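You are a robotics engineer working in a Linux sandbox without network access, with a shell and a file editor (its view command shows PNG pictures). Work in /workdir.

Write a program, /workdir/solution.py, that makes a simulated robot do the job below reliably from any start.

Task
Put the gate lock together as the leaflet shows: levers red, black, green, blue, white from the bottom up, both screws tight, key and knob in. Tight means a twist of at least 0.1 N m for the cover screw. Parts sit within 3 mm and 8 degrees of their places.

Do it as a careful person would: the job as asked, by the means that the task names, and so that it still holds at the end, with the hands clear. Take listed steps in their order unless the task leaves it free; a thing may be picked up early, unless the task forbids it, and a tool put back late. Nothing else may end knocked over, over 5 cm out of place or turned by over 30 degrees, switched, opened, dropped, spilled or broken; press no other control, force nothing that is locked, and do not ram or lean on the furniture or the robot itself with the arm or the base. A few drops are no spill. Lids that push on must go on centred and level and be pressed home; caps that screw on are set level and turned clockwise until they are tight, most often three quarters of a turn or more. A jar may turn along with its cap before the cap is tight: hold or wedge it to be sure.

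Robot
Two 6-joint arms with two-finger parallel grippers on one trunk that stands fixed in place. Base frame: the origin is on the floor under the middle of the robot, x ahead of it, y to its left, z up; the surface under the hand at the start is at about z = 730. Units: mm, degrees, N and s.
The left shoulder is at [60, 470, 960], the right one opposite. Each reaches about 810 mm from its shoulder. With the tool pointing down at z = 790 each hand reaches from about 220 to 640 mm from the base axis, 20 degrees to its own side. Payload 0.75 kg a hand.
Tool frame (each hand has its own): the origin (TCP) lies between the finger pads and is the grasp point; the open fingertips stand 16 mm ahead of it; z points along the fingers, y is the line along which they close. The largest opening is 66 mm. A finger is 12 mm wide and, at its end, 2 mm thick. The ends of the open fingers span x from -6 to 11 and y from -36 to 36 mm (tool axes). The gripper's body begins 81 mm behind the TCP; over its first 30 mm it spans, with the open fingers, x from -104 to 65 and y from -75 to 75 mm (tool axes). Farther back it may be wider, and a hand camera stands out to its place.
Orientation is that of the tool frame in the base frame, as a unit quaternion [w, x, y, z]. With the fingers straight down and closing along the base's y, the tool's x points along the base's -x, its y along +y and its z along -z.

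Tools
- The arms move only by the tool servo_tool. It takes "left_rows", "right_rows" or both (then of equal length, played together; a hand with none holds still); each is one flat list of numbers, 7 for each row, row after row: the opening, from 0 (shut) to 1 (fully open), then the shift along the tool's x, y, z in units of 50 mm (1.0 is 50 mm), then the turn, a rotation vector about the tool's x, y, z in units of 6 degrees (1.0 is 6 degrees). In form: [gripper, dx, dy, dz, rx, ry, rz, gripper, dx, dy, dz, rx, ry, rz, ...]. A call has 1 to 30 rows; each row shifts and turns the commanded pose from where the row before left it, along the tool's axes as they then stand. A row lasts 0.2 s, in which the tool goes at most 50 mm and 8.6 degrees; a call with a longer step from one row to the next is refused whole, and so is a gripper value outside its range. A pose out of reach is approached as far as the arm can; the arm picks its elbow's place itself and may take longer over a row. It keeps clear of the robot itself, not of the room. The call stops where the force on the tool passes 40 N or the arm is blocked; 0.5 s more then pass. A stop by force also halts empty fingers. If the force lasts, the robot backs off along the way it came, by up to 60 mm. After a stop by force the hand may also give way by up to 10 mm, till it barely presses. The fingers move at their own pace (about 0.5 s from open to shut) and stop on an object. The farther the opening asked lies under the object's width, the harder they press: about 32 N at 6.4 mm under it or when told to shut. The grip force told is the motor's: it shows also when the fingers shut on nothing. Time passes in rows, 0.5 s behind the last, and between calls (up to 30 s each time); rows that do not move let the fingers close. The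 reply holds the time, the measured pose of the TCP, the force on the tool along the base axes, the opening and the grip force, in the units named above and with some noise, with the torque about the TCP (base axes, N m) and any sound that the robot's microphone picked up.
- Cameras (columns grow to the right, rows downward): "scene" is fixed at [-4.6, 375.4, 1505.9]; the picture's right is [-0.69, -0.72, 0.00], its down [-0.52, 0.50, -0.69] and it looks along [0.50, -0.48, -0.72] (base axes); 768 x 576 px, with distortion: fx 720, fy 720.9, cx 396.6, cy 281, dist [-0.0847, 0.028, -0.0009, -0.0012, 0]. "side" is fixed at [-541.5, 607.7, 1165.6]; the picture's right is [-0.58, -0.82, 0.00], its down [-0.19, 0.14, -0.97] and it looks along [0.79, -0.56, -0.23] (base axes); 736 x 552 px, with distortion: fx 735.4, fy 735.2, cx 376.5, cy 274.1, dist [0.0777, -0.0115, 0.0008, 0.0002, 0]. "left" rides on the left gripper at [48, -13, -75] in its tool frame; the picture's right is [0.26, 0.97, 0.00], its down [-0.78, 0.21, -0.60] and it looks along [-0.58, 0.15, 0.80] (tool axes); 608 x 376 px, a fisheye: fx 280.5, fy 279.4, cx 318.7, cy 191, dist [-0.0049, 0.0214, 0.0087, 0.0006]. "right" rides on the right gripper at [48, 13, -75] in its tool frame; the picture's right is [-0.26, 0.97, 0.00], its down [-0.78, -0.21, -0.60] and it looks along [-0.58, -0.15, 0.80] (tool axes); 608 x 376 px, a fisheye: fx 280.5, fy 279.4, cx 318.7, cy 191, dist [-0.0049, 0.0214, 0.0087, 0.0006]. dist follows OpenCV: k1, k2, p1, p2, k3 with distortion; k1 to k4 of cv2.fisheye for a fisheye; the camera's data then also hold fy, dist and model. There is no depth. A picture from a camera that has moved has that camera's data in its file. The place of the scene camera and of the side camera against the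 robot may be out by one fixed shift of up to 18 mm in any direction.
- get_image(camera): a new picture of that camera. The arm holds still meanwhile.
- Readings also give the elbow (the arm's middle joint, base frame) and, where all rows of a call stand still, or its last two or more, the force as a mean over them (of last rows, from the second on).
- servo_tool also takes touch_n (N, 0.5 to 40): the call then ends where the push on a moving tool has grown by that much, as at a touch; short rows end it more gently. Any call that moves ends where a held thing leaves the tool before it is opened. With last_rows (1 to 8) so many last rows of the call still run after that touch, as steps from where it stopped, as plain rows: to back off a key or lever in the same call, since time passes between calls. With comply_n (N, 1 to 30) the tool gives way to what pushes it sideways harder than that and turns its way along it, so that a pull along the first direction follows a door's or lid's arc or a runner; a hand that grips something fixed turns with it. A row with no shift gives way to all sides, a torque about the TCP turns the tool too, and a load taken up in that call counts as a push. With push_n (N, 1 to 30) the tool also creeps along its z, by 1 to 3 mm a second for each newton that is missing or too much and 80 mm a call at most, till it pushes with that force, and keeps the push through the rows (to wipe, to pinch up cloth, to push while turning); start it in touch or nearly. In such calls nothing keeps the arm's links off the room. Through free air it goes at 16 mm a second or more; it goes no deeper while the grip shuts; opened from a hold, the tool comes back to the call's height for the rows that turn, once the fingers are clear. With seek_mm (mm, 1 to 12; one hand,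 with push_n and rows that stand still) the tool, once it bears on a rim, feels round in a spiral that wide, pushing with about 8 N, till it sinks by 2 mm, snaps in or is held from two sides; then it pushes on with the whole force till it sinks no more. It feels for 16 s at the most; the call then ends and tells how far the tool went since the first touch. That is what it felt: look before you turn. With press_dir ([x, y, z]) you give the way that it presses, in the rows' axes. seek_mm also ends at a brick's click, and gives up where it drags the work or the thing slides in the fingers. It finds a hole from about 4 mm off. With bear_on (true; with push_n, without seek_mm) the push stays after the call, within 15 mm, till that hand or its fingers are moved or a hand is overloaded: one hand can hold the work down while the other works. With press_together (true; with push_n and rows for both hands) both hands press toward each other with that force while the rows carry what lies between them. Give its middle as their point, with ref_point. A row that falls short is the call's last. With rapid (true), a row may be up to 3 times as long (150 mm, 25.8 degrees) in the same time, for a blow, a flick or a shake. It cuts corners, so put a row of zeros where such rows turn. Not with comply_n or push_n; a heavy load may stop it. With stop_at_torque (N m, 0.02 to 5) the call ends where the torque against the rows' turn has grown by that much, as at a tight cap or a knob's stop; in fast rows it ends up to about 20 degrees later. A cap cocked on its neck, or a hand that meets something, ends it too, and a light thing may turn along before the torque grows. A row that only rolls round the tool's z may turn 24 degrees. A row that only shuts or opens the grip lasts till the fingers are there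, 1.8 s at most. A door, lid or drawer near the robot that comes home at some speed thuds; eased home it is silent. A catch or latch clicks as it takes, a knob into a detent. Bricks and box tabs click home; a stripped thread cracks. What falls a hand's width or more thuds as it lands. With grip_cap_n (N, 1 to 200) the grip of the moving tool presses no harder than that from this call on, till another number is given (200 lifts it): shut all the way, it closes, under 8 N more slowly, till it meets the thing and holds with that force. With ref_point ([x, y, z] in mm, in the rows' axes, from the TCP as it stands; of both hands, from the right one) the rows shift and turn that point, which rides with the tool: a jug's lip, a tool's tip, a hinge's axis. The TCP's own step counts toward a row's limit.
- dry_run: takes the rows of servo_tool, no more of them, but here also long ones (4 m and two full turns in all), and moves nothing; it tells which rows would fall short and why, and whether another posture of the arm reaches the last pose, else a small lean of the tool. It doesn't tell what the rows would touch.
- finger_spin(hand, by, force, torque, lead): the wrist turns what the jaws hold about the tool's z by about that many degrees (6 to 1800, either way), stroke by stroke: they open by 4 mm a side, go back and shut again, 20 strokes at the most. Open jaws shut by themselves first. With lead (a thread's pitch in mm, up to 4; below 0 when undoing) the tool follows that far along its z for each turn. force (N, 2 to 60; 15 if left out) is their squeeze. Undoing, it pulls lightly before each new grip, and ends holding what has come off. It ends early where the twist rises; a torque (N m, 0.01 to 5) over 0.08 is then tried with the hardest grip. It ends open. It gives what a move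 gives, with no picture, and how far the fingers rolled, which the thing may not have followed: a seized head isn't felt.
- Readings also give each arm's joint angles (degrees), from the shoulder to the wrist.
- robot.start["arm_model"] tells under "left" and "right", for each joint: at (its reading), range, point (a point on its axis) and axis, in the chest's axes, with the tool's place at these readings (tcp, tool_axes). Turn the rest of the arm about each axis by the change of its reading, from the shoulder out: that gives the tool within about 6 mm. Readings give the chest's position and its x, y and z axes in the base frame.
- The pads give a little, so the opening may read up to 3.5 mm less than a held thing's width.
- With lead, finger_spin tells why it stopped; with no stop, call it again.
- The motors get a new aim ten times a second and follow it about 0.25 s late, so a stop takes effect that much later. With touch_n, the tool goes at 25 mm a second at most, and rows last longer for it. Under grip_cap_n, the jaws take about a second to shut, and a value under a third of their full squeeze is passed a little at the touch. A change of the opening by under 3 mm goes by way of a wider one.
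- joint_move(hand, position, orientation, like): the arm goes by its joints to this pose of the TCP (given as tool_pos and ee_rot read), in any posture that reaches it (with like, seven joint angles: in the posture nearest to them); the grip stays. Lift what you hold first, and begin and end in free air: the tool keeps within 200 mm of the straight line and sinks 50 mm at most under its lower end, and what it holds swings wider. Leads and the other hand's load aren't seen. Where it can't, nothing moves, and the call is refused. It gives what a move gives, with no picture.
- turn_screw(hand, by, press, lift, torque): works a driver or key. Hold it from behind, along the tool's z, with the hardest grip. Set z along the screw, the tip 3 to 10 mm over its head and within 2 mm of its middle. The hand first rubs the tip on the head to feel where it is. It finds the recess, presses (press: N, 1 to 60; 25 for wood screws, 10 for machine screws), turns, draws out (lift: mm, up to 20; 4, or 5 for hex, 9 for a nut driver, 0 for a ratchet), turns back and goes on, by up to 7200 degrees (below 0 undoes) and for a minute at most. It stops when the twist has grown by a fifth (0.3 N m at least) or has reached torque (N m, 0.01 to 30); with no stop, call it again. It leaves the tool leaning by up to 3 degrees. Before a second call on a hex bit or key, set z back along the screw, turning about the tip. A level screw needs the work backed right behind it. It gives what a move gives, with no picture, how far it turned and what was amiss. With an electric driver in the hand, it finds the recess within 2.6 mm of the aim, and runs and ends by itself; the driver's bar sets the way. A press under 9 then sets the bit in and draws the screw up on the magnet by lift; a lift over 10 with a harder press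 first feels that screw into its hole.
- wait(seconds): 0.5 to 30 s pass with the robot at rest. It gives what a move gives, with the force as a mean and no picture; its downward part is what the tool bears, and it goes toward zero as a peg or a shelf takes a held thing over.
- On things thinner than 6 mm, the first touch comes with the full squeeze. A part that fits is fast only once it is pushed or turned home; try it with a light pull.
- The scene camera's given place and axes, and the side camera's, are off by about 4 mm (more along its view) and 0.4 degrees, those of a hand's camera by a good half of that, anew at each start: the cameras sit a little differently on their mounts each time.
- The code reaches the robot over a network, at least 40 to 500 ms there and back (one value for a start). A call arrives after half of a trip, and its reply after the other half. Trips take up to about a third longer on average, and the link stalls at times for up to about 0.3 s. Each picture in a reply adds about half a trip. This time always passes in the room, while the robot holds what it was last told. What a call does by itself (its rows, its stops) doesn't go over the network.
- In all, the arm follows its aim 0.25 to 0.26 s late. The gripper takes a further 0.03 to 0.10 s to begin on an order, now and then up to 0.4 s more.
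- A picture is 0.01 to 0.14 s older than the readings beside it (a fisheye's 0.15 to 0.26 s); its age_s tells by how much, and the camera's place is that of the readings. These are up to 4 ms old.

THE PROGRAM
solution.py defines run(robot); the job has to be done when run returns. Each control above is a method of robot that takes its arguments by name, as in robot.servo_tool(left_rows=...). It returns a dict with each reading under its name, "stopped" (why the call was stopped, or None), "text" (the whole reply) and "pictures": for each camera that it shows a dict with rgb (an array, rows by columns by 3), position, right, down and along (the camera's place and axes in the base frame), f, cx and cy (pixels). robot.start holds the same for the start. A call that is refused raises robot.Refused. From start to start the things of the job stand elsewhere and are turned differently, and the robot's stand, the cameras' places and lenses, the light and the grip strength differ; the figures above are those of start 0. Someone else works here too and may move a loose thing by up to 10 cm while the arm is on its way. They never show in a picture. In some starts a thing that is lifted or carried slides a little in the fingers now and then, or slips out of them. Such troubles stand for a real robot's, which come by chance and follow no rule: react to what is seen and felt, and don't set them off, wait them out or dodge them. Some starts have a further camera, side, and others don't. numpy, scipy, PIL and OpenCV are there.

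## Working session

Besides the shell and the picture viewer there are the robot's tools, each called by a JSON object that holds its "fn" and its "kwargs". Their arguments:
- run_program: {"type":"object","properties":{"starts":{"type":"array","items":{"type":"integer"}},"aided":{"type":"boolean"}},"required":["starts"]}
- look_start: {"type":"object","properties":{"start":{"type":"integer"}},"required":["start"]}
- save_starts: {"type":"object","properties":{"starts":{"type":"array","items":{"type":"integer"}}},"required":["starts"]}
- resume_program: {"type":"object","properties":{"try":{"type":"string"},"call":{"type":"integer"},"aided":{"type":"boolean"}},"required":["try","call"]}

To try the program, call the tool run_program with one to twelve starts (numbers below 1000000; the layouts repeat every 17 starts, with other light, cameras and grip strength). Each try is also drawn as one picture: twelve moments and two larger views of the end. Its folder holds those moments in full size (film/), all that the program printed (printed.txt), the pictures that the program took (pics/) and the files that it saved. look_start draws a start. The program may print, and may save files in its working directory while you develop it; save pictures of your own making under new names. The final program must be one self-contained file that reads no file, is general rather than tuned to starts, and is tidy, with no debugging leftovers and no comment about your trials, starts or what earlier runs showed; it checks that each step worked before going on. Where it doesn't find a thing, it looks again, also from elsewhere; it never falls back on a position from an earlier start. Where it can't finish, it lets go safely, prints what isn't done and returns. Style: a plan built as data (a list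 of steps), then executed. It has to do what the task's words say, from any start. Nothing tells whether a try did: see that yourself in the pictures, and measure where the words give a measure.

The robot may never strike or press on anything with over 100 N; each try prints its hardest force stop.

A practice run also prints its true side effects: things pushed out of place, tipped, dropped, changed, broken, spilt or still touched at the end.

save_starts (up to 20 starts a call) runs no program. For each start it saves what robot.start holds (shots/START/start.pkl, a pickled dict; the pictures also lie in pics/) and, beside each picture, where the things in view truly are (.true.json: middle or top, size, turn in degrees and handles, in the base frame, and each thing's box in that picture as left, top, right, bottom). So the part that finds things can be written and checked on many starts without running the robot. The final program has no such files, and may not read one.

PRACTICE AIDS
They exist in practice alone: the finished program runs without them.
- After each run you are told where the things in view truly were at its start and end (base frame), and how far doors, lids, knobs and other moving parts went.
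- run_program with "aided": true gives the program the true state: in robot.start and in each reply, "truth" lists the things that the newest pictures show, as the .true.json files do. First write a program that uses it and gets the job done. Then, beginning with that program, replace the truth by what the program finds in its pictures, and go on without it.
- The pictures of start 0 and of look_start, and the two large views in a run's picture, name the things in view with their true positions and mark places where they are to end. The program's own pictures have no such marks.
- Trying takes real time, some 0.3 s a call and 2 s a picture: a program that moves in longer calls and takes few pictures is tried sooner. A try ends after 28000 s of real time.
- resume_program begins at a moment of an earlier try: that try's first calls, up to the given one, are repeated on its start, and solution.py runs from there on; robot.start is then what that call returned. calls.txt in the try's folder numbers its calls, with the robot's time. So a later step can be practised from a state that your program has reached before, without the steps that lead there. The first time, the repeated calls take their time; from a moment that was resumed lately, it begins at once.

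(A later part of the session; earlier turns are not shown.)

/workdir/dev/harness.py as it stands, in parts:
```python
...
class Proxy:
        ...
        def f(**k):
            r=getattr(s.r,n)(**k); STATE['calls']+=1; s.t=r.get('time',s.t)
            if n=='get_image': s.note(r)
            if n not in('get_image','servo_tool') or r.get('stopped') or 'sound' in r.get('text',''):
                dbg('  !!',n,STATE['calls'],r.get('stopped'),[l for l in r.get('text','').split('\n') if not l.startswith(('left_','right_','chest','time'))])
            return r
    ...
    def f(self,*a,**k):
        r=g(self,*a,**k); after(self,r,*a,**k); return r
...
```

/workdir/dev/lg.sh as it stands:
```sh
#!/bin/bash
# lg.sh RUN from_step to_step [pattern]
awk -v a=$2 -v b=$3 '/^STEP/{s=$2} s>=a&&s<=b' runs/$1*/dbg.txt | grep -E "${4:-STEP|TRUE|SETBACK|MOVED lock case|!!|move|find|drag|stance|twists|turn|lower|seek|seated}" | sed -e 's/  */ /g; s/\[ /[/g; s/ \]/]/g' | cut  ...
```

{"fn": "run_program", "kwargs": {"starts": [52,53,54,55,56,57,58,60], "aided": true}}

```text
start 52: the program ran to its end; ended at 1585 s after 1302 calls; force stops 2, the hardest at 40 N; side effects: none; picture: runs/046_start52/film.png
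truly, at the start (base frame, mm): lock case middle [408.0, -64.0, 748.0], turned -86.0 degrees; dead bolt middle [362.0, -250.0, 742.0], turned 89.0 degrees; brass ward ring middle [570.0, 152.0, 734.0], turned 164.0 degrees; red-marked lock lever middle [447.0, 190.0, 746.0], turned -90.0 degrees; black-marked lock lever middle [293.0, 190.0, 746.0], turned -90.0 degrees; green-marked lock lever middle [500.0, 190.0, 746.0], turned -90.0 degrees; blue-marked lock lever middle [344.0, 190.0, 746.0], turned -90.0 degrees; white-marked lock lever middle [394.0, 190.0, 746.0], turned -90.0 degrees; bevelled latch middle [276.0, -320.0, 742.0], turned 64.0 degrees; brass follower middle [427.0, 281.0, 743.0], turned 91.0 degrees; lock cover plate middle [517.0, -306.0, 751.0], turned -88.0 degrees; gate key middle [527.0, -33.0, 779.0], turned -92.0 degrees; brass door knob middle [556.0, -79.0, 767.0], turned 178.0 degrees; cover screw middle [269.0, 35.0, 742.0], turned -116.0 degrees; cover screw middle [254.0, 125.0, 742.0], turned -74.0 degrees; lever rest middle [395.0, 190.0, 737.0], turned -90.0 degrees
truly, at the end (base frame, mm): lock case middle [403.0, -71.0, 748.0], turned -90.0 degrees; dead bolt middle [401.0, -102.0, 746.0], turned -90.0 degrees; brass ward ring middle [367.0, -73.0, 738.0], turned 88.0 degrees; red-marked lock lever middle [399.0, -59.0, 740.0], turned -89.0 degrees; black-marked lock lever middle [400.0, -59.0, 744.0], turned -89.0 degrees; green-marked lock lever middle [399.0, -59.0, 748.0], turned -89.0 degrees; blue-marked lock lever middle [400.0, -59.0, 752.0], turned -89.0 degrees; white-marked lock lever middle [397.0, -59.0, 756.0], turned -89.0 degrees; bevelled latch middle [441.0, -100.0, 746.0], turned -90.0 degrees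; brass follower middle [435.0, -50.0, 747.0], turned -91.0 degrees; lock cover plate middle [403.0, -71.0, 767.0], turned -90.0 degrees; gate key middle [527.0, -33.0, 779.0], turned -92.0 degrees; brass door knob middle [556.0, -79.0, 767.0], turned 178.0 degrees; cover screw middle [269.0, 35.0, 742.0], turned -116.0 degrees; cover screw middle [322.0, 51.0, 742.0], turned -89.0 degrees; lever rest middle [394.0, 190.0, 737.0], turned -90.0 degrees
put the first screw in: the first screw doesn't show between the fingers
put the first screw in: the first screw doesn't show between the fingers
put the first screw in: the first screw doesn't show between the fingers
put the first screw in: the first screw doesn't show between the fingers
put the first screw in: the first screw doesn't show between the fingers
FAILED 12 from call 313
take the hands clear: the first screw doesn't show between the fingers
take the hands clear: the first screw doesn't show between the fingers
take the hands clear: the first screw doesn't show between the fingers
take the hands clear: the first screw doesn't show between the fingers
take the hands clear: the first screw doesn't show between the fingers
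tighten the first screw: the first screw doesn't come tight
tighten the first screw: the first screw doesn't come tight
tighten the first screw: the first screw doesn't come tight
tighten the first screw: the first screw doesn't come tight
tighten the first screw: the first screw doesn't come tight
FAILED 13 from call 353
end 1301 1579.8
cpu 148 MB 282

start 53: the program ran to its end; ended at 979 s after 558 calls; force stops 0; side effects: none; picture: runs/046_start53/film.png
truly, at the start (base frame, mm): lock case middle [451.0, -247.0, 748.0], turned -85.0 degrees; dead bolt middle [414.0, -477.0, 742.0], turned -87.0 degrees; brass ward ring middle [482.0, -25.0, 734.0], turned 95.0 degrees; red-marked lock lever middle [499.0, 45.0, 746.0], turned -92.0 degrees; black-marked lock lever middle [345.0, 51.0, 746.0], turned -92.0 degrees; green-marked lock lever middle [552.0, 42.0, 746.0], turned -92.0 degrees; blue-marked lock lever middle [396.0, 49.0, 746.0], turned -92.0 degrees; white-marked lock lever middle [446.0, 47.0, 746.0], turned -92.0 degrees; bevelled latch middle [331.0, -428.0, 742.0], turned -70.0 degrees; brass follower middle [580.0, 161.0, 743.0], turned 154.0 degrees; lock cover plate middle [541.0, -464.0, 751.0], turned 89.0 degrees; gate key middle [575.0, -180.0, 779.0], turned -90.0 degrees; brass door knob middle [469.0, -94.0, 767.0], turned 91.0 degrees; cover screw middle [300.0, 173.0, 742.0], turned -153.0 degrees; cover screw middle [652.0, -316.0, 742.0], turned -20.0 degrees; cross screwdriver middle [319.0, -235.0, 745.0], turned -99.0 degrees
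truly, at the end (base frame, mm): lock case middle [454.0, -247.0, 748.0], turned -85.0 degrees; dead bolt middle [415.0, -541.0, 742.0], turned -87.0 degrees; brass ward ring middle [418.0, -253.0, 738.0], turned 40.0 degrees; red-marked lock lever middle [449.0, -235.0, 736.0], turned -83.0 degrees; black-marked lock lever middle [451.0, -235.0, 740.0], turned -83.0 degrees; green-marked lock lever middle [449.0, -235.0, 744.0], turned -83.0 degrees; blue-marked lock lever middle [450.0, -235.0, 748.0], turned -83.0 degrees; white-marked lock lever middle [448.0, -235.0, 752.0], turned -83.0 degrees; bevelled latch middle [495.0, -272.0, 746.0], turned -85.0 degrees; brass follower middle [484.0, -223.0, 747.0], turned -84.0 degrees; lock cover plate middle [454.0, -246.0, 767.0], turned -85.0 degrees; gate key middle [575.0, -180.0, 779.0], turned -90.0 degrees; brass door knob middle [469.0, -94.0, 767.0], turned 91.0 degrees; cover screw middle [369.0, -48.0, 742.0], turned -122.0 degrees; cover screw middle [652.0, -316.0, 742.0], turned -20.0 degrees; cover rest middle [563.0, -483.0, 737.0], turned -90.0 degrees
put the bolt in: the fingers missed the bolt
put the bolt in: the fingers missed the bolt
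put the bolt in: the fingers missed the bolt
put the bolt in: the fingers missed the bolt
put the bolt in: the fingers missed the bolt
FAILED 1 from call 20
put the first screw in: the first screw doesn't show between the fingers
put the first screw in: the first screw doesn't show between the fingers
put the first screw in: the first screw doesn't show between the fingers
put the first screw in: the first screw won't go in
put the first screw in: the first screw won't go in
FAILED 12 from call 402
end 549 961.4
cpu 119 MB 280

start 54: the program ran to its end; ended at 287 s after 201 calls; force stops 0; side effects: none; picture: runs/046_start54/film.png
truly, at the start (base frame, mm): lock case middle [397.0, -217.0, 748.0], turned -100.0 degrees; dead bolt middle [296.0, -389.0, 742.0], turned 11.0 degrees; brass ward ring middle [238.0, -42.0, 734.0], turned 29.0 degrees; red-marked lock lever middle [445.0, 51.0, 746.0], turned -90.0 degrees; black-marked lock lever middle [291.0, 53.0, 746.0], turned -90.0 degrees; green-marked lock lever middle [498.0, 51.0, 746.0], turned -90.0 degrees; blue-marked lock lever middle [342.0, 52.0, 746.0], turned -90.0 degrees; white-marked lock lever middle [392.0, 52.0, 746.0], turned -90.0 degrees; bevelled latch middle [354.0, -597.0, 742.0], turned -59.0 degrees; brass follower middle [332.0, -46.0, 743.0], turned -52.0 degrees; lock cover plate middle [496.0, -502.0, 750.0], turned 85.0 degrees; gate key middle [532.0, -175.0, 779.0], turned -79.0 degrees; brass door knob middle [407.0, -41.0, 767.0], turned -120.0 degrees; cover screw middle [413.0, 160.0, 742.0], turned 104.0 degrees; cover screw middle [573.0, -349.0, 742.0], turned 10.0 degrees; lever rest middle [393.0, 52.0, 737.0], turned -90.0 degrees
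truly, at the end (base frame, mm): lock case middle [401.0, -217.0, 748.0], turned -99.0 degrees; dead bolt middle [393.0, -246.0, 746.0], turned -99.0 degrees; brass ward ring middle [238.0, -42.0, 734.0], turned 29.0 degrees; red-marked lock lever middle [398.0, -205.0, 740.0], turned -98.0 degrees; black-marked lock lever middle [401.0, -205.0, 744.0], turned -98.0 degrees; green-marked lock lever middle [498.0, 51.0, 746.0], turned -91.0 degrees; blue-marked lock lever middle [343.0, 53.0, 746.0], turned -91.0 degrees; white-marked lock lever middle [393.0, 52.0, 746.0], turned -91.0 degrees; bevelled latch middle [354.0, -597.0, 742.0], turned -59.0 degrees; brass follower middle [332.0, -46.0, 743.0], turned -52.0 degrees; lock cover plate middle [496.0, -502.0, 750.0], turned 85.0 degrees; gate key middle [532.0, -175.0, 779.0], turned -79.0 degrees; brass door knob middle [407.0, -41.0, 767.0], turned -120.0 degrees; cover screw middle [413.0, 160.0, 742.0], turned 104.0 degrees; cover screw middle [573.0, -349.0, 742.0], turned 10.0 degrees; cover rest middle [515.0, -442.0, 737.0], turned -110.0 degrees
put the bolt in: the fingers missed the bolt
put the bolt in: the fingers missed the bolt
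put the bolt in: the fingers missed the bolt
put the bolt in: the fingers missed the bolt
put the ring in: something holds the fingers off the ring
put the ring in: something holds the fingers off the ring
put the ring in: something holds the fingers off the ring
put the ring in: something holds the fingers off the ring
put the ring in: something holds the fingers off the ring
FAILED 2 from call 94
put the green lever in: the hands can't get at the green lever's place
put the green lever in: the hands can't get at the green lever's place
put the green lever in: the hands can't get at the green lever's place
put the green lever in: the hands can't get at the green lever's place
put the green lever in: the hands can't get at the green lever's place
FAILED 5 from call 198
end 200 263.2
cpu 108 MB 275

start 55: the program ran to its end; ended at 1454 s after 1043 calls; force stops 0; side effects: none; picture: runs/046_start55/film.png
truly, at the start (base frame, mm): lock case middle [442.0, -16.0, 748.0], turned -85.0 degrees; dead bolt middle [363.0, -167.0, 742.0], turned 177.0 degrees; brass ward ring middle [556.0, 271.0, 734.0], turned -39.0 degrees; red-marked lock lever middle [446.0, 219.0, 746.0], turned -91.0 degrees; black-marked lock lever middle [292.0, 220.0, 746.0], turned -91.0 degrees; green-marked lock lever middle [498.0, 218.0, 746.0], turned -91.0 degrees; blue-marked lock lever middle [343.0, 220.0, 746.0], turned -91.0 degrees; white-marked lock lever middle [393.0, 219.0, 746.0], turned -91.0 degrees; bevelled latch middle [365.0, -352.0, 742.0], turned 124.0 degrees; brass follower middle [493.0, 140.0, 743.0], turned 26.0 degrees; lock cover plate middle [515.0, -363.0, 747.0], turned -90.0 degrees; gate key middle [593.0, 29.0, 779.0],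 turned -84.0 degrees; brass door knob middle [615.0, -136.0, 767.0], turned -107.0 degrees; cover screw middle [362.0, 122.0, 742.0], turned -18.0 degrees; cover screw middle [543.0, 323.0, 742.0], turned -88.0 degrees; cross screwdriver middle [320.0, -9.0, 745.0], turned -82.0 degrees
truly, at the end (base frame, mm): lock case middle [416.0, -43.0, 748.0], turned -87.0 degrees; dead bolt middle [416.0, -73.0, 746.0], turned -86.0 degrees; brass ward ring middle [380.0, -48.0, 738.0], turned -17.0 degrees; red-marked lock lever middle [411.0, -31.0, 740.0], turned -86.0 degrees; black-marked lock lever middle [413.0, -31.0, 744.0], turned -86.0 degrees; green-marked lock lever middle [412.0, -31.0, 748.0], turned -86.0 degrees; blue-marked lock lever middle [413.0, -31.0, 752.0], turned -86.0 degrees; white-marked lock lever middle [409.0, -31.0, 756.0], turned -88.0 degrees; bevelled latch middle [457.0, -68.0, 746.0], turned -87.0 degrees; brass follower middle [446.0, -20.0, 747.0], turned -74.0 degrees; lock cover plate middle [416.0, -43.0, 767.0], turned -87.0 degrees; gate key middle [380.0, -47.0, 786.0], turned -67.0 degrees; brass door knob middle [447.0, -23.0, 778.0], turned -75.0 degrees; cover screw middle [455.0, 27.0, 755.0], turned -46.0 degrees; cover screw middle [377.0, -112.0, 755.0], turned 177.0 degrees; lever rest middle [398.0, 218.0, 737.0], turned -91.0 degrees
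put the knob in: the knob won't go in
put the knob in: the knob won't go in
put the knob in: the knob won't go in
put the knob in: stopped in row 5 (right hand): the held thing left the tool; the commanded pose is now the measured one
put the knob in: the knob is nowhere to be seen
FAILED 17 from call 622
end 1043 1453.9
cpu 159 MB 377

start 56: the program ran to its end; ended at 1965 s after 1547 calls; force stops 5, the hardest at 40 N; side effects: none; picture: runs/046_start56/film.png
truly, at the start (base frame, mm): lock case middle [397.0, -132.0, 748.0], turned -86.0 degrees; dead bolt middle [377.0, -349.0, 742.0], turned -81.0 degrees; brass ward ring middle [330.0, 95.0, 734.0], turned -159.0 degrees; red-marked lock lever middle [453.0, 220.0, 746.0], turned -94.0 degrees; black-marked lock lever middle [300.0, 231.0, 746.0], turned -94.0 degrees; green-marked lock lever middle [506.0, 216.0, 746.0], turned -94.0 degrees; blue-marked lock lever middle [351.0, 227.0, 746.0], turned -94.0 degrees; white-marked lock lever middle [401.0, 224.0, 746.0], turned -94.0 degrees; bevelled latch middle [290.0, -295.0, 742.0], turned 93.0 degrees; brass follower middle [306.0, 52.0, 743.0], turned 164.0 degrees; lock cover plate middle [499.0, -398.0, 751.0], turned 77.0 degrees; gate key middle [526.0, -65.0, 779.0], turned -93.0 degrees; brass door knob middle [563.0, -194.0, 767.0], turned 98.0 degrees; cover screw middle [343.0, 15.0, 742.0], turned -11.0 degrees; cover screw middle [475.0, 150.0, 742.0], turned -96.0 degrees; lever rest middle [402.0, 224.0, 737.0], turned -94.0 degrees
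truly, at the end (base frame, mm): lock case middle [462.0, -90.0, 748.0], turned -65.0 degrees; dead bolt middle [472.0, -118.0, 746.0], turned -65.0 degrees; brass ward ring middle [430.0, -107.0, 738.0], turned 167.0 degrees; red-marked lock lever middle [452.0, -81.0, 740.0], turned -65.0 degrees; black-marked lock lever middle [454.0, -80.0, 744.0], turned -65.0 degrees; green-marked lock lever middle [453.0, -80.0, 748.0], turned -65.0 degrees; blue-marked lock lever middle [454.0, -80.0, 752.0], turned -65.0 degrees; white-marked lock lever middle [452.0, -81.0, 756.0], turned -65.0 degrees; bevelled latch middle [509.0, -101.0, 746.0], turned -65.0 degrees; brass follower middle [482.0, -57.0, 747.0], turned -65.0 degrees; lock cover plate middle [462.0, -89.0, 767.0], turned -66.0 degrees; gate key middle [574.0, -47.0, 779.0], turned -86.0 degrees; brass door knob middle [618.0, -196.0, 746.0], turned 116.0 degrees; cover screw middle [369.0, 24.0, 742.0], turned -11.0 degrees; cover screw middle [472.0, -10.0, 755.0], turned -150.0 degrees; cover rest middle [484.0, -369.0, 737.0], turned -79.0 degrees
put the follower in: the follower isn't where it was
put the first screw in: the first screw isn't where it was
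put the second screw in: the second screw doesn't show between the fingers
put the second screw in: the second screw doesn't show between the fingers
put the second screw in: the second screw doesn't show between the fingers
put the second screw in: the second screw doesn't show between the fingers
put the second screw in: the second screw doesn't show between the fingers
FAILED 14 from call 568
tighten the second screw: the second screw doesn't come tight
tighten the second screw: the second screw doesn't come tight
tighten the second screw: the second screw doesn't come tight
tighten the second screw: the second screw doesn't come tight
tighten the second screw: the second screw doesn't come tight
FAILED 15 from call 598
end 1546 1961.4
cpu 160 MB 282

start 57: the program ran to its end; ended at 445 s after 211 calls; force stops 0; side effects: none; picture: runs/046_start57/film.png
truly, at the start (base frame, mm): lock case middle [429.0, -81.0, 748.0], turned -100.0 degrees; dead bolt middle [434.0, -320.0, 742.0], turned -83.0 degrees; brass ward ring middle [675.0, 114.0, 734.0], turned 58.0 degrees; red-marked lock lever middle [448.0, 199.0, 746.0], turned -84.0 degrees; black-marked lock lever middle [295.0, 181.0, 746.0], turned -84.0 degrees; green-marked lock lever middle [500.0, 205.0, 746.0], turned -84.0 degrees; blue-marked lock lever middle [346.0, 187.0, 746.0], turned -84.0 degrees; white-marked lock lever middle [395.0, 193.0, 746.0], turned -84.0 degrees; bevelled latch middle [329.0, -350.0, 742.0], turned -99.0 degrees; brass follower middle [368.0, -236.0, 743.0], turned 102.0 degrees; lock cover plate middle [563.0, -293.0, 750.0], turned 2.0 degrees; gate key middle [595.0, -45.0, 779.0], turned -95.0 degrees; brass door knob middle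 [412.0, 88.0, 767.0], turned 17.0 degrees; cover screw middle [428.0, 273.0, 742.0], turned -77.0 degrees; cover screw middle [370.0, 294.0, 742.0], turned -76.0 degrees; cross screwdriver middle [289.0, -106.0, 745.0], turned -91.0 degrees
truly, at the end (base frame, mm): lock case middle [373.0, -156.0, 755.0], turned -159.0 degrees; dead bolt middle [359.0, -159.0, 753.0], turned -159.0 degrees; brass ward ring middle [368.0, 0.0, 734.0], turned -1.0 degrees; red-marked lock lever middle [448.0, 199.0, 746.0], turned -84.0 degrees; black-marked lock lever middle [295.0, 181.0, 746.0], turned -84.0 degrees; green-marked lock lever middle [500.0, 205.0, 746.0], turned -84.0 degrees; blue-marked lock lever middle [346.0, 187.0, 746.0], turned -84.0 degrees; white-marked lock lever middle [395.0, 193.0, 746.0], turned -84.0 degrees; bevelled latch middle [329.0, -350.0, 742.0], turned -99.0 degrees; brass follower middle [368.0, -236.0, 743.0], turned 102.0 degrees; lock cover plate middle [563.0, -293.0, 750.0], turned 2.0 degrees; gate key middle [595.0, -45.0, 779.0], turned -95.0 degrees; brass door knob middle [412.0, 88.0, 767.0], turned 17.0 degrees; cover screw middle [428.0, 273.0, 742.0], turned -77.0 degrees; cover screw middle [370.0, 294.0, 742.0], turned -76.0 degrees; lever rest middle [396.0, 193.0, 737.0], turned -84.0 degrees
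put the bolt in: stopped in row 3 (right hand): the arm was blocked (hand on something outside); the commanded pose is now the measured one
put the bolt in: stopped in row 3 (right hand): the arm was blocked (hand on something outside); the commanded pose is now the measured one
put the bolt in: the bolt isn't where it was
put the bolt in: stopped in row 10 (right hand): the arm was blocked (hand on something outside); the commanded pose is now the measured one
put the bolt in: stopped in row 6 (right hand): the arm was blocked (hand on something outside); the commanded pose is now the measured one
FAILED 1 from call 20
put the ring in: the case isn't where it was
put the ring in: the case isn't where it was
put the ring in: the case isn't where it was
put the ring in: the case isn't where it was
put the ring in: the case isn't where it was
FAILED 2 from call 85
end 202 431.3
cpu 151 MB 344

start 58: the program ran to its end; ended at 1641 s after 1428 calls; force stops 1, the hardest at 40 N; side effects: none; picture: runs/046_start58/film.png
truly, at the start (base frame, mm): lock case middle [444.0, -96.0, 748.0], turned -81.0 degrees; dead bolt middle [466.0, -305.0, 742.0], turned -92.0 degrees; brass ward ring middle [443.0, 285.0, 734.0], turned -120.0 degrees; red-marked lock lever middle [570.0, 205.0, 746.0], turned -82.0 degrees; black-marked lock lever middle [418.0, 183.0, 746.0], turned -82.0 degrees; green-marked lock lever middle [622.0, 213.0, 746.0], turned -82.0 degrees; blue-marked lock lever middle [469.0, 191.0, 746.0], turned -82.0 degrees; white-marked lock lever middle [518.0, 198.0, 746.0], turned -82.0 degrees; bevelled latch middle [327.0, -279.0, 742.0], turned 81.0 degrees; brass follower middle [323.0, 86.0, 743.0], turned 124.0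 degrees; lock cover plate middle [569.0, -395.0, 751.0], turned 91.0 degrees; gate key middle [598.0, -33.0, 779.0], turned -84.0 degrees; brass door knob middle [435.0, 55.0, 767.0], turned -3.0 degrees; cover screw middle [532.0, -219.0, 742.0], turned 122.0 degrees; cover screw middle [450.0, 117.0, 742.0], turned -71.0 degrees; lever rest middle [519.0, 198.0, 737.0], turned -82.0 degrees
truly, at the end (base frame, mm): lock case middle [433.0, -100.0, 748.0], turned -87.0 degrees; dead bolt middle [432.0, -130.0, 746.0], turned -87.0 degrees; brass ward ring middle [396.0, -103.0, 738.0], turned -133.0 degrees; red-marked lock lever middle [427.0, -87.0, 740.0], turned -86.0 degrees; black-marked lock lever middle [429.0, -88.0, 744.0], turned -87.0 degrees; green-marked lock lever middle [428.0, -88.0, 748.0], turned -87.0 degrees; blue-marked lock lever middle [429.0, -88.0, 752.0], turned -87.0 degrees; white-marked lock lever middle [427.0, -88.0, 756.0], turned -87.0 degrees; bevelled latch middle [472.0, -127.0, 746.0], turned -87.0 degrees; brass follower middle [463.0, -77.0, 747.0], turned -87.0 degrees; lock cover plate middle [432.0, -99.0, 767.0], turned -87.0 degrees; gate key middle [598.0, -33.0, 779.0], turned -84.0 degrees; brass door knob middle [435.0, 55.0, 767.0], turned -3.0 degrees; cover screw middle [532.0, -219.0, 742.0], turned 122.0 degrees; cover screw middle [450.0, 117.0, 742.0], turned -71.0 degrees; cover rest middle [586.0, -354.0, 737.0], turned -102.0 degrees
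put the first screw in: the first screw isn't where it was
put the first screw in: the first screw isn't where it was
put the first screw in: the first screw is nowhere to be seen
put the first screw in: the first screw isn't where it was
put the first screw in: the first screw isn't where it was
FAILED 12 from call 403
tighten the first screw: the first screw doesn't come tight
tighten the first screw: the first screw doesn't come tight
tighten the first screw: the first screw doesn't come tight
tighten the first screw: the first screw doesn't come tight
tighten the first screw: the first screw doesn't come tight
FAILED 13 from call 499
end 1427 1636.4
cpu 180 MB 378

start 60: the program ran to its end; ended at 3097 s after 2403 calls; force stops 10, the hardest at 40 N; side effects: none; picture: runs/046_start60/film.png
truly, at the start (base frame, mm): lock case middle [416.0, -205.0, 748.0], turned -90.0 degrees; dead bolt middle [416.0, -450.0, 742.0], turned -90.0 degrees; brass ward ring middle [384.0, -322.0, 734.0], turned -68.0 degrees; red-marked lock lever middle [468.0, 127.0, 746.0], turned -88.0 degrees; black-marked lock lever middle [315.0, 121.0, 746.0], turned -88.0 degrees; green-marked lock lever middle [521.0, 129.0, 746.0], turned -88.0 degrees; blue-marked lock lever middle [366.0, 123.0, 746.0], turned -88.0 degrees; white-marked lock lever middle [416.0, 125.0, 746.0], turned -88.0 degrees; bevelled latch middle [317.0, -466.0, 742.0], turned 60.0 degrees; brass follower middle [488.0, 43.0, 743.0], turned -121.0 degrees; lock cover plate middle [553.0, -431.0, 751.0], turned -63.0 degrees; gate key middle [601.0, -146.0, 779.0], turned -99.0 degrees; brass door knob middle [302.0, -353.0, 767.0], turned -82.0 degrees; cover screw middle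 [529.0, -281.0, 742.0], turned 44.0 degrees; cover screw middle [635.0, 47.0, 742.0], turned 81.0 degrees; lever rest middle [416.0, 126.0, 737.0], turned -88.0 degrees
truly, at the end (base frame, mm): lock case middle [459.0, -163.0, 748.0], turned -114.0 degrees; dead bolt middle [444.0, -190.0, 746.0], turned -114.0 degrees; brass ward ring middle [425.0, -150.0, 738.0], turned -137.0 degrees; red-marked lock lever middle [460.0, -151.0, 740.0], turned -111.0 degrees; black-marked lock lever middle [462.0, -151.0, 744.0], turned -111.0 degrees; green-marked lock lever middle [461.0, -151.0, 748.0], turned -111.0 degrees; blue-marked lock lever middle [462.0, -151.0, 752.0], turned -111.0 degrees; white-marked lock lever middle [459.0, -150.0, 756.0], turned -111.0 degrees; bevelled latch middle [482.0, -206.0, 746.0], turned -115.0 degrees; brass follower middle [497.0, -157.0, 747.0], turned -115.0 degrees; lock cover plate middle [459.0, -163.0, 767.0], turned -115.0 degrees; gate key middle [601.0, -146.0, 779.0], turned -99.0 degrees; brass door knob middle [302.0, -353.0, 767.0], turned -82.0 degrees; cover screw middle [526.0, -118.0, 755.0], turned 0.0 degrees; cover screw middle [393.0, -206.0, 755.0], turned 12.0 degrees; cover rest middle [560.0, -436.0, 737.0], turned -83.0 degrees
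tighten the first screw: the first screw doesn't come tight
tighten the first screw: the first screw doesn't come tight
tighten the first screw: the first screw doesn't come tight
tighten the first screw: the first screw doesn't come tight
tighten the first screw: the first screw doesn't come tight
FAILED 13 from call 406
tighten the second screw: the second screw doesn't come tight
tighten the second screw: the second screw doesn't come tight
tighten the second screw: the second screw doesn't come tight
tighten the second screw: the second screw doesn't come tight
tighten the second screw: the second screw doesn't come tight
FAILED 15 from call 1422
end 2402 3093.7
cpu 236 MB 280
```

```bash
cd /workdir; for s in 53 54 57; do echo "=== $s"; dev/lg.sh 046_start$s 1 1 . | head -40; done
```

```text
=== 53
STEP 1 put the bolt in call 20 t 38.8
 move right lean 10 w 25 cost 2.2 True [412.37 -477.92 730.] [451.04 -279.13 734.]
 #0 c23 BOLT 0.48/402 [7.92 -0.32 -0.32 0.03 -0.06 -0.22]
 #1 c23 BOLT 0.48/405 [7.95 -0.32 -0.35 0.04 -0.06 -0.21]
 approach 5 [0.22 0.33 -0.52] [0.16 -0.04 0.23]
 lower [-0.07 -0.24 0.46] [0.8 0.1 1.]
 reach [-0.07 -0.24 0.46]
 grip right 0 -> 5.6 33.5
 grip right 30 -> 29.5 0.0
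 SETBACK 30 the fingers missed the bolt
 move right lean 10 w 25 cost 2.2 True [412.38 -485.86 729.68] [451.04 -279.13 734.]
 #2 c33 BOLT 0.51/409 [0.29 -0.55 -0.83 -0.12 0.07 0.1]
 #3 c33 BOLT 0.51/410 [1.36 -0.47 -0.06 -0.14 -0.14 0.03]
 approach 5 [-0.25 -0.23 -0.] [0.26 0.06 0.21]
 lower [-0.29 0.6 0.2] [0. 0.3 0.3]
 reach [-0.29 0.6 0.2]
 grip right 0 -> 5.5 33.0
 grip right 30 -> 29.6 0.2
 SETBACK 40 the fingers missed the bolt
 move right lean 10 w 25 cost 2.2 True [411.85 -486.18 729.31] [451.04 -279.13 734.]
 #4 c43 BOLT 0.51/409 [1.05 -1.61 0.15 -0.14 -0.11 0.65]
 #5 c43 BOLT 0.50/431 [12.77 -1.55 -0.26 -0.19 0. 0.6]
 approach 5 [-0.01 -0.7 -0.37] [0.15 0.07 -0.02]
 lower [-0.6 0.64 -1.13] [1. -0.8 0.9]
 reach [-0.6 0.64 -1.13]
 grip right 0 -> 5.5 33.0
 grip right 30 -> 29.4 0.1
 SETBACK 50 the fingers missed the bolt
 move right lean 10 w 25 cost 2.2 True [410.21 -487.31 730.12] [451.04 -279.13 734.]
 #6 c53 BOLT 0.55/400 [-0.07 -0.14 0.08 0.01 -0.08 -0.26]
 #7 c53 BOLT 0.55/398 [-0.05 -0.14 0.06 0.02 -0.08 -0.26]
 approach 5 [1.09 -0.26 0.3] [0.06 -0.27 0.19]
 lower [0.63 0.24 0.57] [1.2 0.6 0.1]
 reach [0.63 0.24 0.57]
 grip right 0 -> 5.9 33.2
 grip right 30 -> 29.6 0.0
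 SETBACK 60 the fingers missed the bolt
 move right lean 10 w 25 cost 2.2 True [410.1 -487.27 730.05] [451.04 -279.13 734.]
 #8 c63 BOLT 0.55/373 [-1.07 0.67 -0.63 0.1 0.05 -0.31]
 #9 c63 BOLT 0.55/374 [-1.08 0.67 -0.62 0.1 0.05 -0.31]
=== 54
STEP 1 put the bolt in call 20 t 30.1
 move right lean 10 w 25 cost 2.6 True [299.35 -388.17 730.] [391.46 -245.33 734.]
 #0 c22 BOLT 0.51/271 [2.48 10. 0.01 0.03 -0.04 2.55]
 #1 c22 BOLT 0.54/296 [10.68 10.37 -0.08 0.04 0.02 2.62]
 approach 5 [0.17 0.59 0.05] [0.06 -0.14 0.01]
 lower [-0.2 -0.48 -0.69] [0.9 -0.6 1.]
 reach [-0.2 -0.48 -0.69]
 grip right 0 -> 5.6 31.0
 grip right 30 -> 29.6 0.1
 SETBACK 30 the fingers missed the bolt
 move right lean 10 w 25 cost 2.6 True [299.86 -377.86 730.] [391.46 -245.33 734.]
 #2 c33 BOLT 0.53/340 [6.79 -0.63 -0.09 0.15 -0.06 0.14]
 #3 c33 BOLT 0.55/383 [15.7 -0.55 0.08 0.11 0.02 0.16]
 approach 5 [-0.01 0.47 -0.13] [0.04 0.03 0.04]
 lower [0.57 0.22 -0.08] [-0.2 0.8 1.1]
 reach [0.57 0.22 -0.08]
 grip right 0 -> 0.0 23.7
 grip right 30 -> 29.6 0.0
 SETBACK 40 the fingers missed the bolt
 move right lean 10 w 25 cost 2.5 True [306.6 -376.83 729.92] [391.46 -245.33 734.]
 #4 c43 BOLT 0.54/348 [7.66 0.24 0. 0.05 -0.07 0.02]
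 #5 c43 BOLT 0.55/352 [7.81 0.24 0.01 0.05 -0.04 0.02]
 approach 5 [0.57 0.44 0.29] [-0.24 0.18 0.09]
 lower [-0.21 0.01 -0.06] [-0.9 -0.2 0.4]
 reach [-0.21 0.01 -0.06]
 grip right 0 -> 0.1 24.2
 grip right 30 -> 30.0 0.2
 SETBACK 51 the fingers missed the bolt
 move right lean 10 w 25 cost 2.5 True [313.99 -374.76 730.] [391.46 -245.33 734.]
 #6 c54 BOLT 0.55/352 [8.29 -0.14 0.21 0.1 -0.14 0.03]
 #7 c54 BOLT 0.56/365 [8.75 -0.14 0.22 0.1 -0.14 0.04]
 approach 5 [-0.17 -0.25 -0.16] [0.04 0.12 -0.09]
 lower [-0.76 -0.3 -0.33] [0.4 0. 0.8]
 reach [-0.76 -0.3 -0.33]
 grip right 0 -> 0.2 23.9
 grip right 30 -> 29.8 0.0
 SETBACK 61 the fingers missed the bolt
 move right lean 10 w 25 cost 2.4 True [322.09 -372.88 730.18] [391.46 -245.33 734.]
 #8 c64 BOLT 0.55/347 [3.66 -0.22 0.32 0.07 -0.16 0.01]
 #9 c64 BOLT 0.73/569 [23.59 -0.18 0.62 0.07 -0.21 0.05]
=== 57
STEP 1 put the bolt in call 20 t 32.0
 move right lean 14 w 25 cost 2.0 True [436.34 -319.17 730.] [424.54 -108.94 734.]
 #0 c22 BOLT 0.85/673 [-0.7 -0.76 -0.58 0.18 0.12 -0.14]
 #1 c22 BOLT 0.85/673 [-0.7 -0.76 -0.58 0.18 0.12 -0.14]
 approach 5 [0.34 -0.4 0.93] [0.09 0.25 0.1]
 lower [-0.04 -0.33 -0.66] [0.9 0. 0.9]
 reach [-0.04 -0.33 -0.66]
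 grip right 0 -> 25.7 31.1
 #2 c30 BOLT 0.68/569 [-0.65 -0.38 -0.89 -0.01 -0.04 -0.15]
 #3 c30 BOLT 0.67/569 [0.42 -0.21 -1.78 -0.61 -0.07 0.11]
 move right lean 14 w 25 cost 0.7 True [433.83 -317.91 776.14] [424.54 -108.94 734.]
 #4 c32 BOLT 0.66/555 [-0.17 -0.37 -2.04 0.35 0.4 -0.36]
 #5 c32 BOLT 0.61/508 [0.3 0.19 -3.78 0.61 1.06 0.04]
 #6 c32 CASE 0.74/1347 [-0.01 -0.5 0.37 0.23 -0.37 -0.07]
 #7 c32 CASE 0.74/1347 [-0.01 -0.5 0.37 0.23 -0.37 -0.07]
 aim [0.36 -0.62 59.93 0.97 -4.3 0.32]
 approach 15 [0.23 -2.11 -1.7] [0.07 0.21 0.29]
 #8 c34 BOLT 0.67/563 [-0.15 -0.37 -2.13 0.38 0.45 -0.39]
 #9 c34 BOLT 0.67/565 [-0.09 -0.34 -2.4 0.31 0.53 -0.34]
 #10 c34 CASE 0.72/1472 [-0.22 -0.02 0.24 0.19 -0.31 0.02]
 #11 c34 CASE 0.72/1475 [-0.22 -0.02 0.24 0.19 -0.32 0.02]
 aim [2.27 -0.17 43.9 0.5 -3.08 -0.34]
 approach 5 [-0. -1.04 0.23] [-0.12 0.2 0.08]
 approach 5 [-0.39 -0.02 -1.03] [0. 0.26 -0.04]
 lineup [-0.27 -0.45 0.08] [0.7 0.2 -2.2] [40. 34. 94. 10. 43. -49.]
 lower [0.53 0.24 25.37] [-1. -1.9 4.6]
 grope 1.2 True 25.4 [0.01 -0.24 22.39] [3.5 3. -6.1]
 lower [0.37 -0.09 1.5] [-5.4 -5.9 2.1]
 lower [0.7 0.01 1.4] [-6.5 -5.8 8.9]
 #12 c52 BOLT 0.74/599 [0.48 -0.32 -2.37 0.13 0.36 -0.27]
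 #13 c52 BOLT 0.76/609 [0.52 -0.32 -2.61 0.19 0.44 -0.3]
 #14 c52 CASE 0.61/1475 [-0.06 0.4 -0.21 0.18 -0.27 -0.15]
 #15 c52 CASE 0.61/1473 [-0.06 0.4 -0.2 0.15 -0.27 -0.13]
 aim [0.79 -0.21 1.73 -0.18 0.02 0.01]
 #16 c57 BOLT 0.74/589 [0.48 -0.34 -2.29 0.09 0.16 -0.26]
 #17 c57 BOLT 0.75/601 [0.52 -0.33 -2.61 0.17 0.28 -0.31]
 #18 c57 CASE 0.62/1502 [-0.02 -0.37 -0.21 0.19 -0.21 -0.15]
 #19 c57 CASE 0.62/1505 [-0.02 -0.37 -0.2 0.18 -0.21 -0.15]
 aim [-0.69 -0.41 1.82 -0.36 -0.1 0.19]
 #20 c62 BOLT 0.74/594 [0.48 -0.32 -2.3 0.08 0.02 -0.25]
```

```bash
cd /workdir; for s in 52 53 58; do echo "=== $s"; dev/lg.sh 046_start$s 12 12 . | head -32; done; echo; dev/lg.sh 046_start56 14 14 . | head -20
```

```text
=== 52
STEP 12 put the first screw in call 313 t 469.9
 move right lean 21 w 11 cost 1.6 True [251.71 124.97 729.93] [429.64 -2.48 749.23]
 #182 c315 SCREW 0.68/75 [-0.9 1.52 -0.09 0.02 -0. -0.03]
 #183 c315 SCREW 0.68/75 [-0.93 1.53 -0.05 0.02 0. -0.11]
 approach 5 [1.52 0.24 0.14] [-0.07 -0.14 0.08]
 lower [2.68 0.21 0.93] [-0.5 -3.3 1.8]
 reach [2.68 0.21 0.93]
 grip right 0 -> 9.9 33.2
 #184 c324 SCREW 0.36/44 [0.09 0.01 0.14 -0.01 -0.28 0.01]
 #185 c324 SCREW 0.39/47 [-0.19 0.09 0.55 -0.54 -1.95 0.28]
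 SETBACK 324 the first screw doesn't show between the fingers
 grip left 30.7 -> 30.6 0.0
 move right lean 21 w 11 cost 0.5 True [254.18 128.88 824.62] [429.64 -2.48 749.23]
 #186 c328 SCREW 0.40/49 [0.16 0.12 0.17 -0.08 -0.1 0.06]
 #187 c328 SCREW 0.47/53 [-0.66 0.16 1.45 -0.97 -2.94 0.42]
 SETBACK 328 the first screw doesn't show between the fingers
 move right lean 21 w 11 cost 0.5 True [430.09 -2.52 828.68] [429.64 -2.48 749.23]
 #188 c331 SCREW 0.38/46 [0.21 0.01 0.13 -0.01 -0.06 0.01]
 #189 c331 SCREW 0.40/45 [-0.55 0.19 1.32 -1.24 -2.87 0.56]
 SETBACK 331 the first screw doesn't show between the fingers
 move right lean 21 w 11 cost 0.5 True [429.1 -1.26 829.08] [429.64 -2.48 749.23]
 #190 c334 SCREW 0.37/45 [0.15 0.04 0.13 0.04 -0.29 -0.01]
 #191 c334 SCREW 0.41/46 [-0.7 0.23 1.59 -1.23 -2.71 0.56]
 SETBACK 334 the first screw doesn't show between the fingers
 move right lean 21 w 11 cost 0.5 True [428.92 -0.85 829.36] [429.64 -2.48 749.23]
 #192 c337 SCREW 0.38/45 [0.22 -0.01 0.1 0.09 0.31 -0.04]
 #193 c337 SCREW 0.44/49 [-0.86 0.28 1.83 -1.77 -3.4 0.77]
 SETBACK 337 the first screw doesn't show between the fingers
 TRUE 12 first screw [array([-66.5, 43. , 70. , -100.])]
 #194 c340 SCREW 0.29/36 [0.04 0.07 0.05 -0. -0.33 0.02]
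 #195 c340 SCREW 0.52/55 [-0.83 0.49 3.37 -1.67 -2.78 1.]
 SETBACK 340 the first screw doesn't show between the fingers
=== 53
STEP 12 put the first screw in call 402 t 709.7
 move right lean 35 w 11 cost 3.3 True [300.51 171.92 730.25] [491.15 -174.02 749.54]
 #202 c404 SCREW 0.75/98 [-1.16 -0.18 -0.12 -0. -0.01 0.05]
 #203 c404 SCREW 0.75/98 [-1.22 -0.18 -0.07 -0. -0.01 0.19]
 approach 5 [0.97 -0.79 0.97] [0.01 -0.13 -0.12]
 lower [0.38 -0.76 -3.89] [-0.8 -1.1 1.1]
 reach [0.38 -0.76 -3.89]
 grip right 0 -> 9.5 32.5
 #204 c413 SCREW 0.53/81 [0.2 0.55 0.62 -0.42 -0.73 0.36]
 #205 c413 SCREW 0.72/105 [-0.73 0.35 3.22 -1.22 -1.52 0.9]
 move right lean 33 w 11 cost 1.1 True [300.66 172.37 772.53] [491.15 -174.02 749.54]
 #206 c415 SCREW 0.38/58 [0.39 0.14 0.36 0.06 -0.39 -0.03]
 #207 c415 SCREW 0.51/75 [-0.62 0.16 3.18 -0.09 -0.04 0.07]
 SETBACK 415 the first screw doesn't show between the fingers
 grip left 35.6 -> 35.8 0.1
 move right lean 33 w 11 cost 1.1 True [490.92 -174.46 827.07] [491.15 -174.02 749.54]
 #208 c419 SCREW 0.39/60 [0.41 0.14 0.36 0.06 -0.25 -0.03]
 #209 c419 SCREW 0.50/76 [-0.61 0.1 3.59 0.21 0.15 -0.15]
 SETBACK 419 the first screw doesn't show between the fingers
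 grip left 40.8 -> 40.9 0.1
 move right lean 33 w 11 cost 1.1 True [490.14 -173.13 826.69] [491.15 -174.02 749.54]
 #210 c423 SCREW 0.42/66 [0.29 0.28 0.46 -0.15 -0.6 0.14]
 #211 c423 SCREW 0.54/80 [-0.59 0.21 2.72 -0.36 -0.65 0.31]
 #212 c423 COVER 0.55/646 [1.44 -0.2 -0.25 -0.01 -0.2 -0.08]
 #213 c423 COVER 0.55/647 [1.45 -0.2 -0.26 -0.01 -0.2 -0.08]
 aim [-0.23 -1.11 40.97 -4.66 2.32 75.22]
 approach 15 [0.02 -0.61 0.94] [0.06 0.21 0.48]
 #214 c425 SCREW 0.36/55 [0.41 -0.03 0.3 -0.05 -0.48 0.02]
 #215 c425 SCREW 0.46/66 [-0.87 0.22 3.73 0.22 -1.42 -0.02]
 SETBACK 425 the first screw doesn't show between the fingers
 grip left 45.9 -> 45.8 0.0
 move right lean 34 w 11 cost 1.3 True [491.06 -175.94 814.19] [491.07 -175.48 748.51]
=== 58
STEP 12 put the first screw in call 403 t 571.4
 move left lean 21 w 11 cost 1.7 True [449.39 119.15 730.1] [453.98 -31.08 749.06]
 #200 c406 SCREW 0.33/36 [-0.91 1.26 -0.04 0.01 -0.01 0.04]
 #201 c406 SCREW 0.34/36 [-0.91 1.34 -0.03 0.01 -0. 0.26]
 SETBACK 406 the first screw isn't where it was
 find first screw True [450.26 120.09 730. -0. -0. 0.03]
 move left lean 21 w 11 cost 1.7 True [450.26 120.09 730.] [453.98 -31.08 749.06]
 #202 c415 SCREW 0.35/41 [-0. 0.3 -0.03 0.01 -0. -0.03]
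 #203 c415 SCREW 0.34/41 [-0.01 0.34 -0.03 0.01 -0. -0.12]
 SETBACK 415 the first screw isn't where it was
 find first screw False False
 find first screw False False
 find first screw False False
 find first screw False False
 find first screw False False
 find first screw False False
 find first screw False False
 find first screw False False
 SETBACK 479 the first screw is nowhere to be seen
 find first screw True [450.46 120.32 729.99 -0. -0. 0.02]
 move left lean 21 w 11 cost 1.7 True [450.46 120.32 729.99] [453.98 -31.08 749.06]
 #204 c488 SCREW 0.31/36 [-0.16 0.19 -0.03 0.01 0. -0.02]
 #205 c488 SCREW 0.31/36 [-0.16 0.17 -0.03 0.01 -0. -0.04]
 SETBACK 488 the first screw isn't where it was
 find first screw True [449.91 120.38 730. -0.01 -0. 0.]
 move left lean 21 w 11 cost 1.7 True [449.91 120.38 730.] [453.98 -31.08 749.06]
 #206 c497 SCREW 0.38/43 [0.04 0.91 0.01 0.02 0.02 -0.06]
 #207 c497 SCREW 0.38/44 [0.04 0.92 0.01 0.02 0.02 -0.21]
 SETBACK 497 the first screw isn't where it was
 TRUE 12 first screw []

STEP 14 put the second screw in call 568 t 875.1
 move right lean 7 w 11 cost 1.2 True [342.8 16.41 729.9] [369.64 -187.38 749.36]
 #242 c570 SCREW 0.56/55 [0.5 -0.26 0.01 0.01 -0. 0.04]
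 #243 c570 SCREW 0.56/55 [0.5 -0.26 -0.01 0.01 -0. 0.14]
 approach 5 [0.89 -1.03 -0.12] [0.02 0.05 -0.11]
 lower [-0.37 -0.69 0.71] [-2.8 -4.1 0.5]
 reach [-0.37 -0.69 0.71]
 grip right 0 -> 9.4 33.3
 #244 c577 SCREW 0.35/32 [-0.38 0.16 -0.02 -0.2 -0.41 0.02]
 #245 c577 SCREW 0.57/46 [-0.81 0.22 1.09 -1.5 -0.7 0.16]
 SETBACK 577 the second screw doesn't show between the fingers
 move right lean 7 w 11 cost 0.5 True [342.39 15.51 815.68] [369.64 -187.38 749.36]
 #246 c580 SCREW 0.35/32 [-0.23 -0.01 -0.23 -0.03 -0.16 0.]
 #247 c580 SCREW 0.33/28 [-0.69 0.24 1.46 -1.14 0.72 0.15]
 SETBACK 580 the second screw doesn't show between the fingers
 move right lean 7 w 11 cost 0.5 True [369.28 -185.83 826.72] [369.64 -187.38 749.36]
 #248 c583 SCREW 0.36/33 [-0.22 0. -0.23 -0.05 -0.19 0.01]
 #249 c583 SCREW 0.37/31 [-0.55 0.2 0.87 -1.12 -0.03 0.15]
 SETBACK 583 the second screw doesn't show between the fingers
 move right lean 7 w 11 cost 0.5 True [368.06 -188.43 831.1] [369.64 -187.38 749.36]
```

```bash
cd /workdir; for r in runs/046* runs/043* runs/045_start34 runs/045_start41; do echo $r $(stat -c %y $r/pics/* | sort | sed -n '1p;$p' | cut -c12-19) $(stat -c %y $r/solution.py $r/ck1.pkl $r/ck11.pkl $r/ck99.pkl $r/film.png 2>/dev/null | cut -c12-19) $(ls $r/pics | wc -l); done; nproc; ls -la runs/046_start55 | head -40
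```

```text
runs/046_start52 00:00:00 00:00:00 01:32:49 01:37:52 01:46:56 02:33:16 00:00:00 350
runs/046_start53 00:00:00 00:00:00 01:32:26 01:37:40 01:50:36 02:07:33 00:00:00 194
runs/046_start54 00:00:00 00:00:00 01:32:25 01:37:14 01:42:14 00:00:00 78
runs/046_start55 00:00:00 00:00:00 01:32:26 01:37:37 01:45:05 02:27:24 00:00:00 312
runs/046_start56 00:00:00 00:00:00 01:32:26 01:37:33 01:49:19 02:54:25 00:00:00 402
runs/046_start57 00:00:00 00:00:00 01:32:47 01:37:54 01:46:59 00:00:00 134
runs/046_start58 00:00:00 00:00:00 01:32:48 01:37:57 01:49:51 02:39:08 00:00:00 424
runs/046_start60 00:00:00 00:00:00 01:32:49 01:37:47 01:47:53 04:16:59 00:00:00 542
runs/043_start17 00:00:00 00:00:00 22:16:49 22:19:53 22:22:39 00:00:00 64
runs/043_start18 00:00:00 00:00:00 22:16:49 22:19:50 22:26:59 22:54:12 00:00:00 252
runs/043_start21 00:00:00 00:00:00 22:16:49 22:19:56 22:31:02 00:00:00 170
runs/043_start31 00:00:00 00:00:00 22:16:48 22:19:41 22:26:52 00:00:00 136
runs/045_start34 00:00:00 00:00:00 23:25:12 23:36:54 23:50:54 00:30:13 00:00:00 318
runs/045_start41 00:00:00 00:00:00 23:25:06 23:36:58 23:51:13 00:25:44 00:00:00 386
2
total 57704
drwxr-xr-x  4 agent agent     4096 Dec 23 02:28 .
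drwxr-xr-x 88 agent agent     4096 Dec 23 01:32 ..
-rw-r--r--  1 agent agent   809819 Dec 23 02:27 calls.pkl
-rw-r--r--  1 agent agent    24023 Jan  1  1970 calls.txt
-rw-r--r--  1 agent agent     2247 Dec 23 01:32 ck0.pkl
-rw-r--r--  1 agent agent  1001435 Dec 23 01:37 ck1.pkl
-rw-r--r--  1 agent agent  1015815 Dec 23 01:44 ck10.pkl
-rw-r--r--  1 agent agent  1016319 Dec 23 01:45 ck11.pkl
-rw-r--r--  1 agent agent  1016566 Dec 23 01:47 ck12.pkl
-rw-r--r--  1 agent agent  1018390 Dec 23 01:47 ck13.pkl
-rw-r--r--  1 agent agent  1022124 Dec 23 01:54 ck14.pkl
-rw-r--r--  1 agent agent  1023725 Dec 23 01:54 ck15.pkl
-rw-r--r--  1 agent agent  1027659 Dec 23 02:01 ck16.pkl
-rw-r--r--  1 agent agent  1028016 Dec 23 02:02 ck17.pkl
-rw-r--r--  1 agent agent  1003978 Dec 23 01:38 ck2.pkl
-rw-r--r--  1 agent agent  1005564 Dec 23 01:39 ck3.pkl
-rw-r--r--  1 agent agent  1007106 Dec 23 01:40 ck4.pkl
-rw-r--r--  1 agent agent  1008639 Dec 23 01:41 ck5.pkl
-rw-r--r--  1 agent agent  1009770 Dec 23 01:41 ck6.pkl
-rw-r--r--  1 agent agent  1010295 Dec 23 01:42 ck7.pkl
-rw-r--r--  1 agent agent  1011745 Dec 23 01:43 ck8.pkl
-rw-r--r--  1 agent agent  1013994 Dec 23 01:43 ck9.pkl
-rw-r--r--  1 agent agent  1035881 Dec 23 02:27 ck99.pkl
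-rw-r--r--  1 agent agent    57267 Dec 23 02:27 dbg.txt
drwxr-xr-x  2 agent agent     4096 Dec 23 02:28 film
-rw-r--r--  1 agent agent  1366973 Jan  1  1970 film.png
-rw-r--r--  1 agent agent 33939997 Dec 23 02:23 fitpics.bin
-rw-r--r--  1 agent agent   489621 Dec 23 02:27 fits.pkl
drwxr-xr-x  2 agent agent    12288 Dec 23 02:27 pics
-rw-r--r--  1 agent agent      338 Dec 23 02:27 printed.txt
-rw-r--r--  1 agent agent   108474 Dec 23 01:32 solution.py
-rw-r--r--  1 agent agent  3925178 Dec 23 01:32 start.pkl
```

```bash
cd /workdir/dev; python3 vf.py 046_start52 182,184p,184,185,195p,195 7 32; cp ../m1.png ../m2.png;  python3 vf.py 046_start58 200p,200,206p,206 7 32; python3 - <<'EOF'
import cv2,numpy as np
a=cv2.imread('/workdir/m2.png');b=cv2.imread('/workdir/m1.png')
w=max(a.shape[1],b.shape[1]); f=lambda x:cv2.copyMakeBorder(x,0,0,0,w-x.shape[1],0)
cv2.imwrite('/workdir/m1.png',np.vstack([f(a),f(b)]))
EOF
```

```text
(no output)
```

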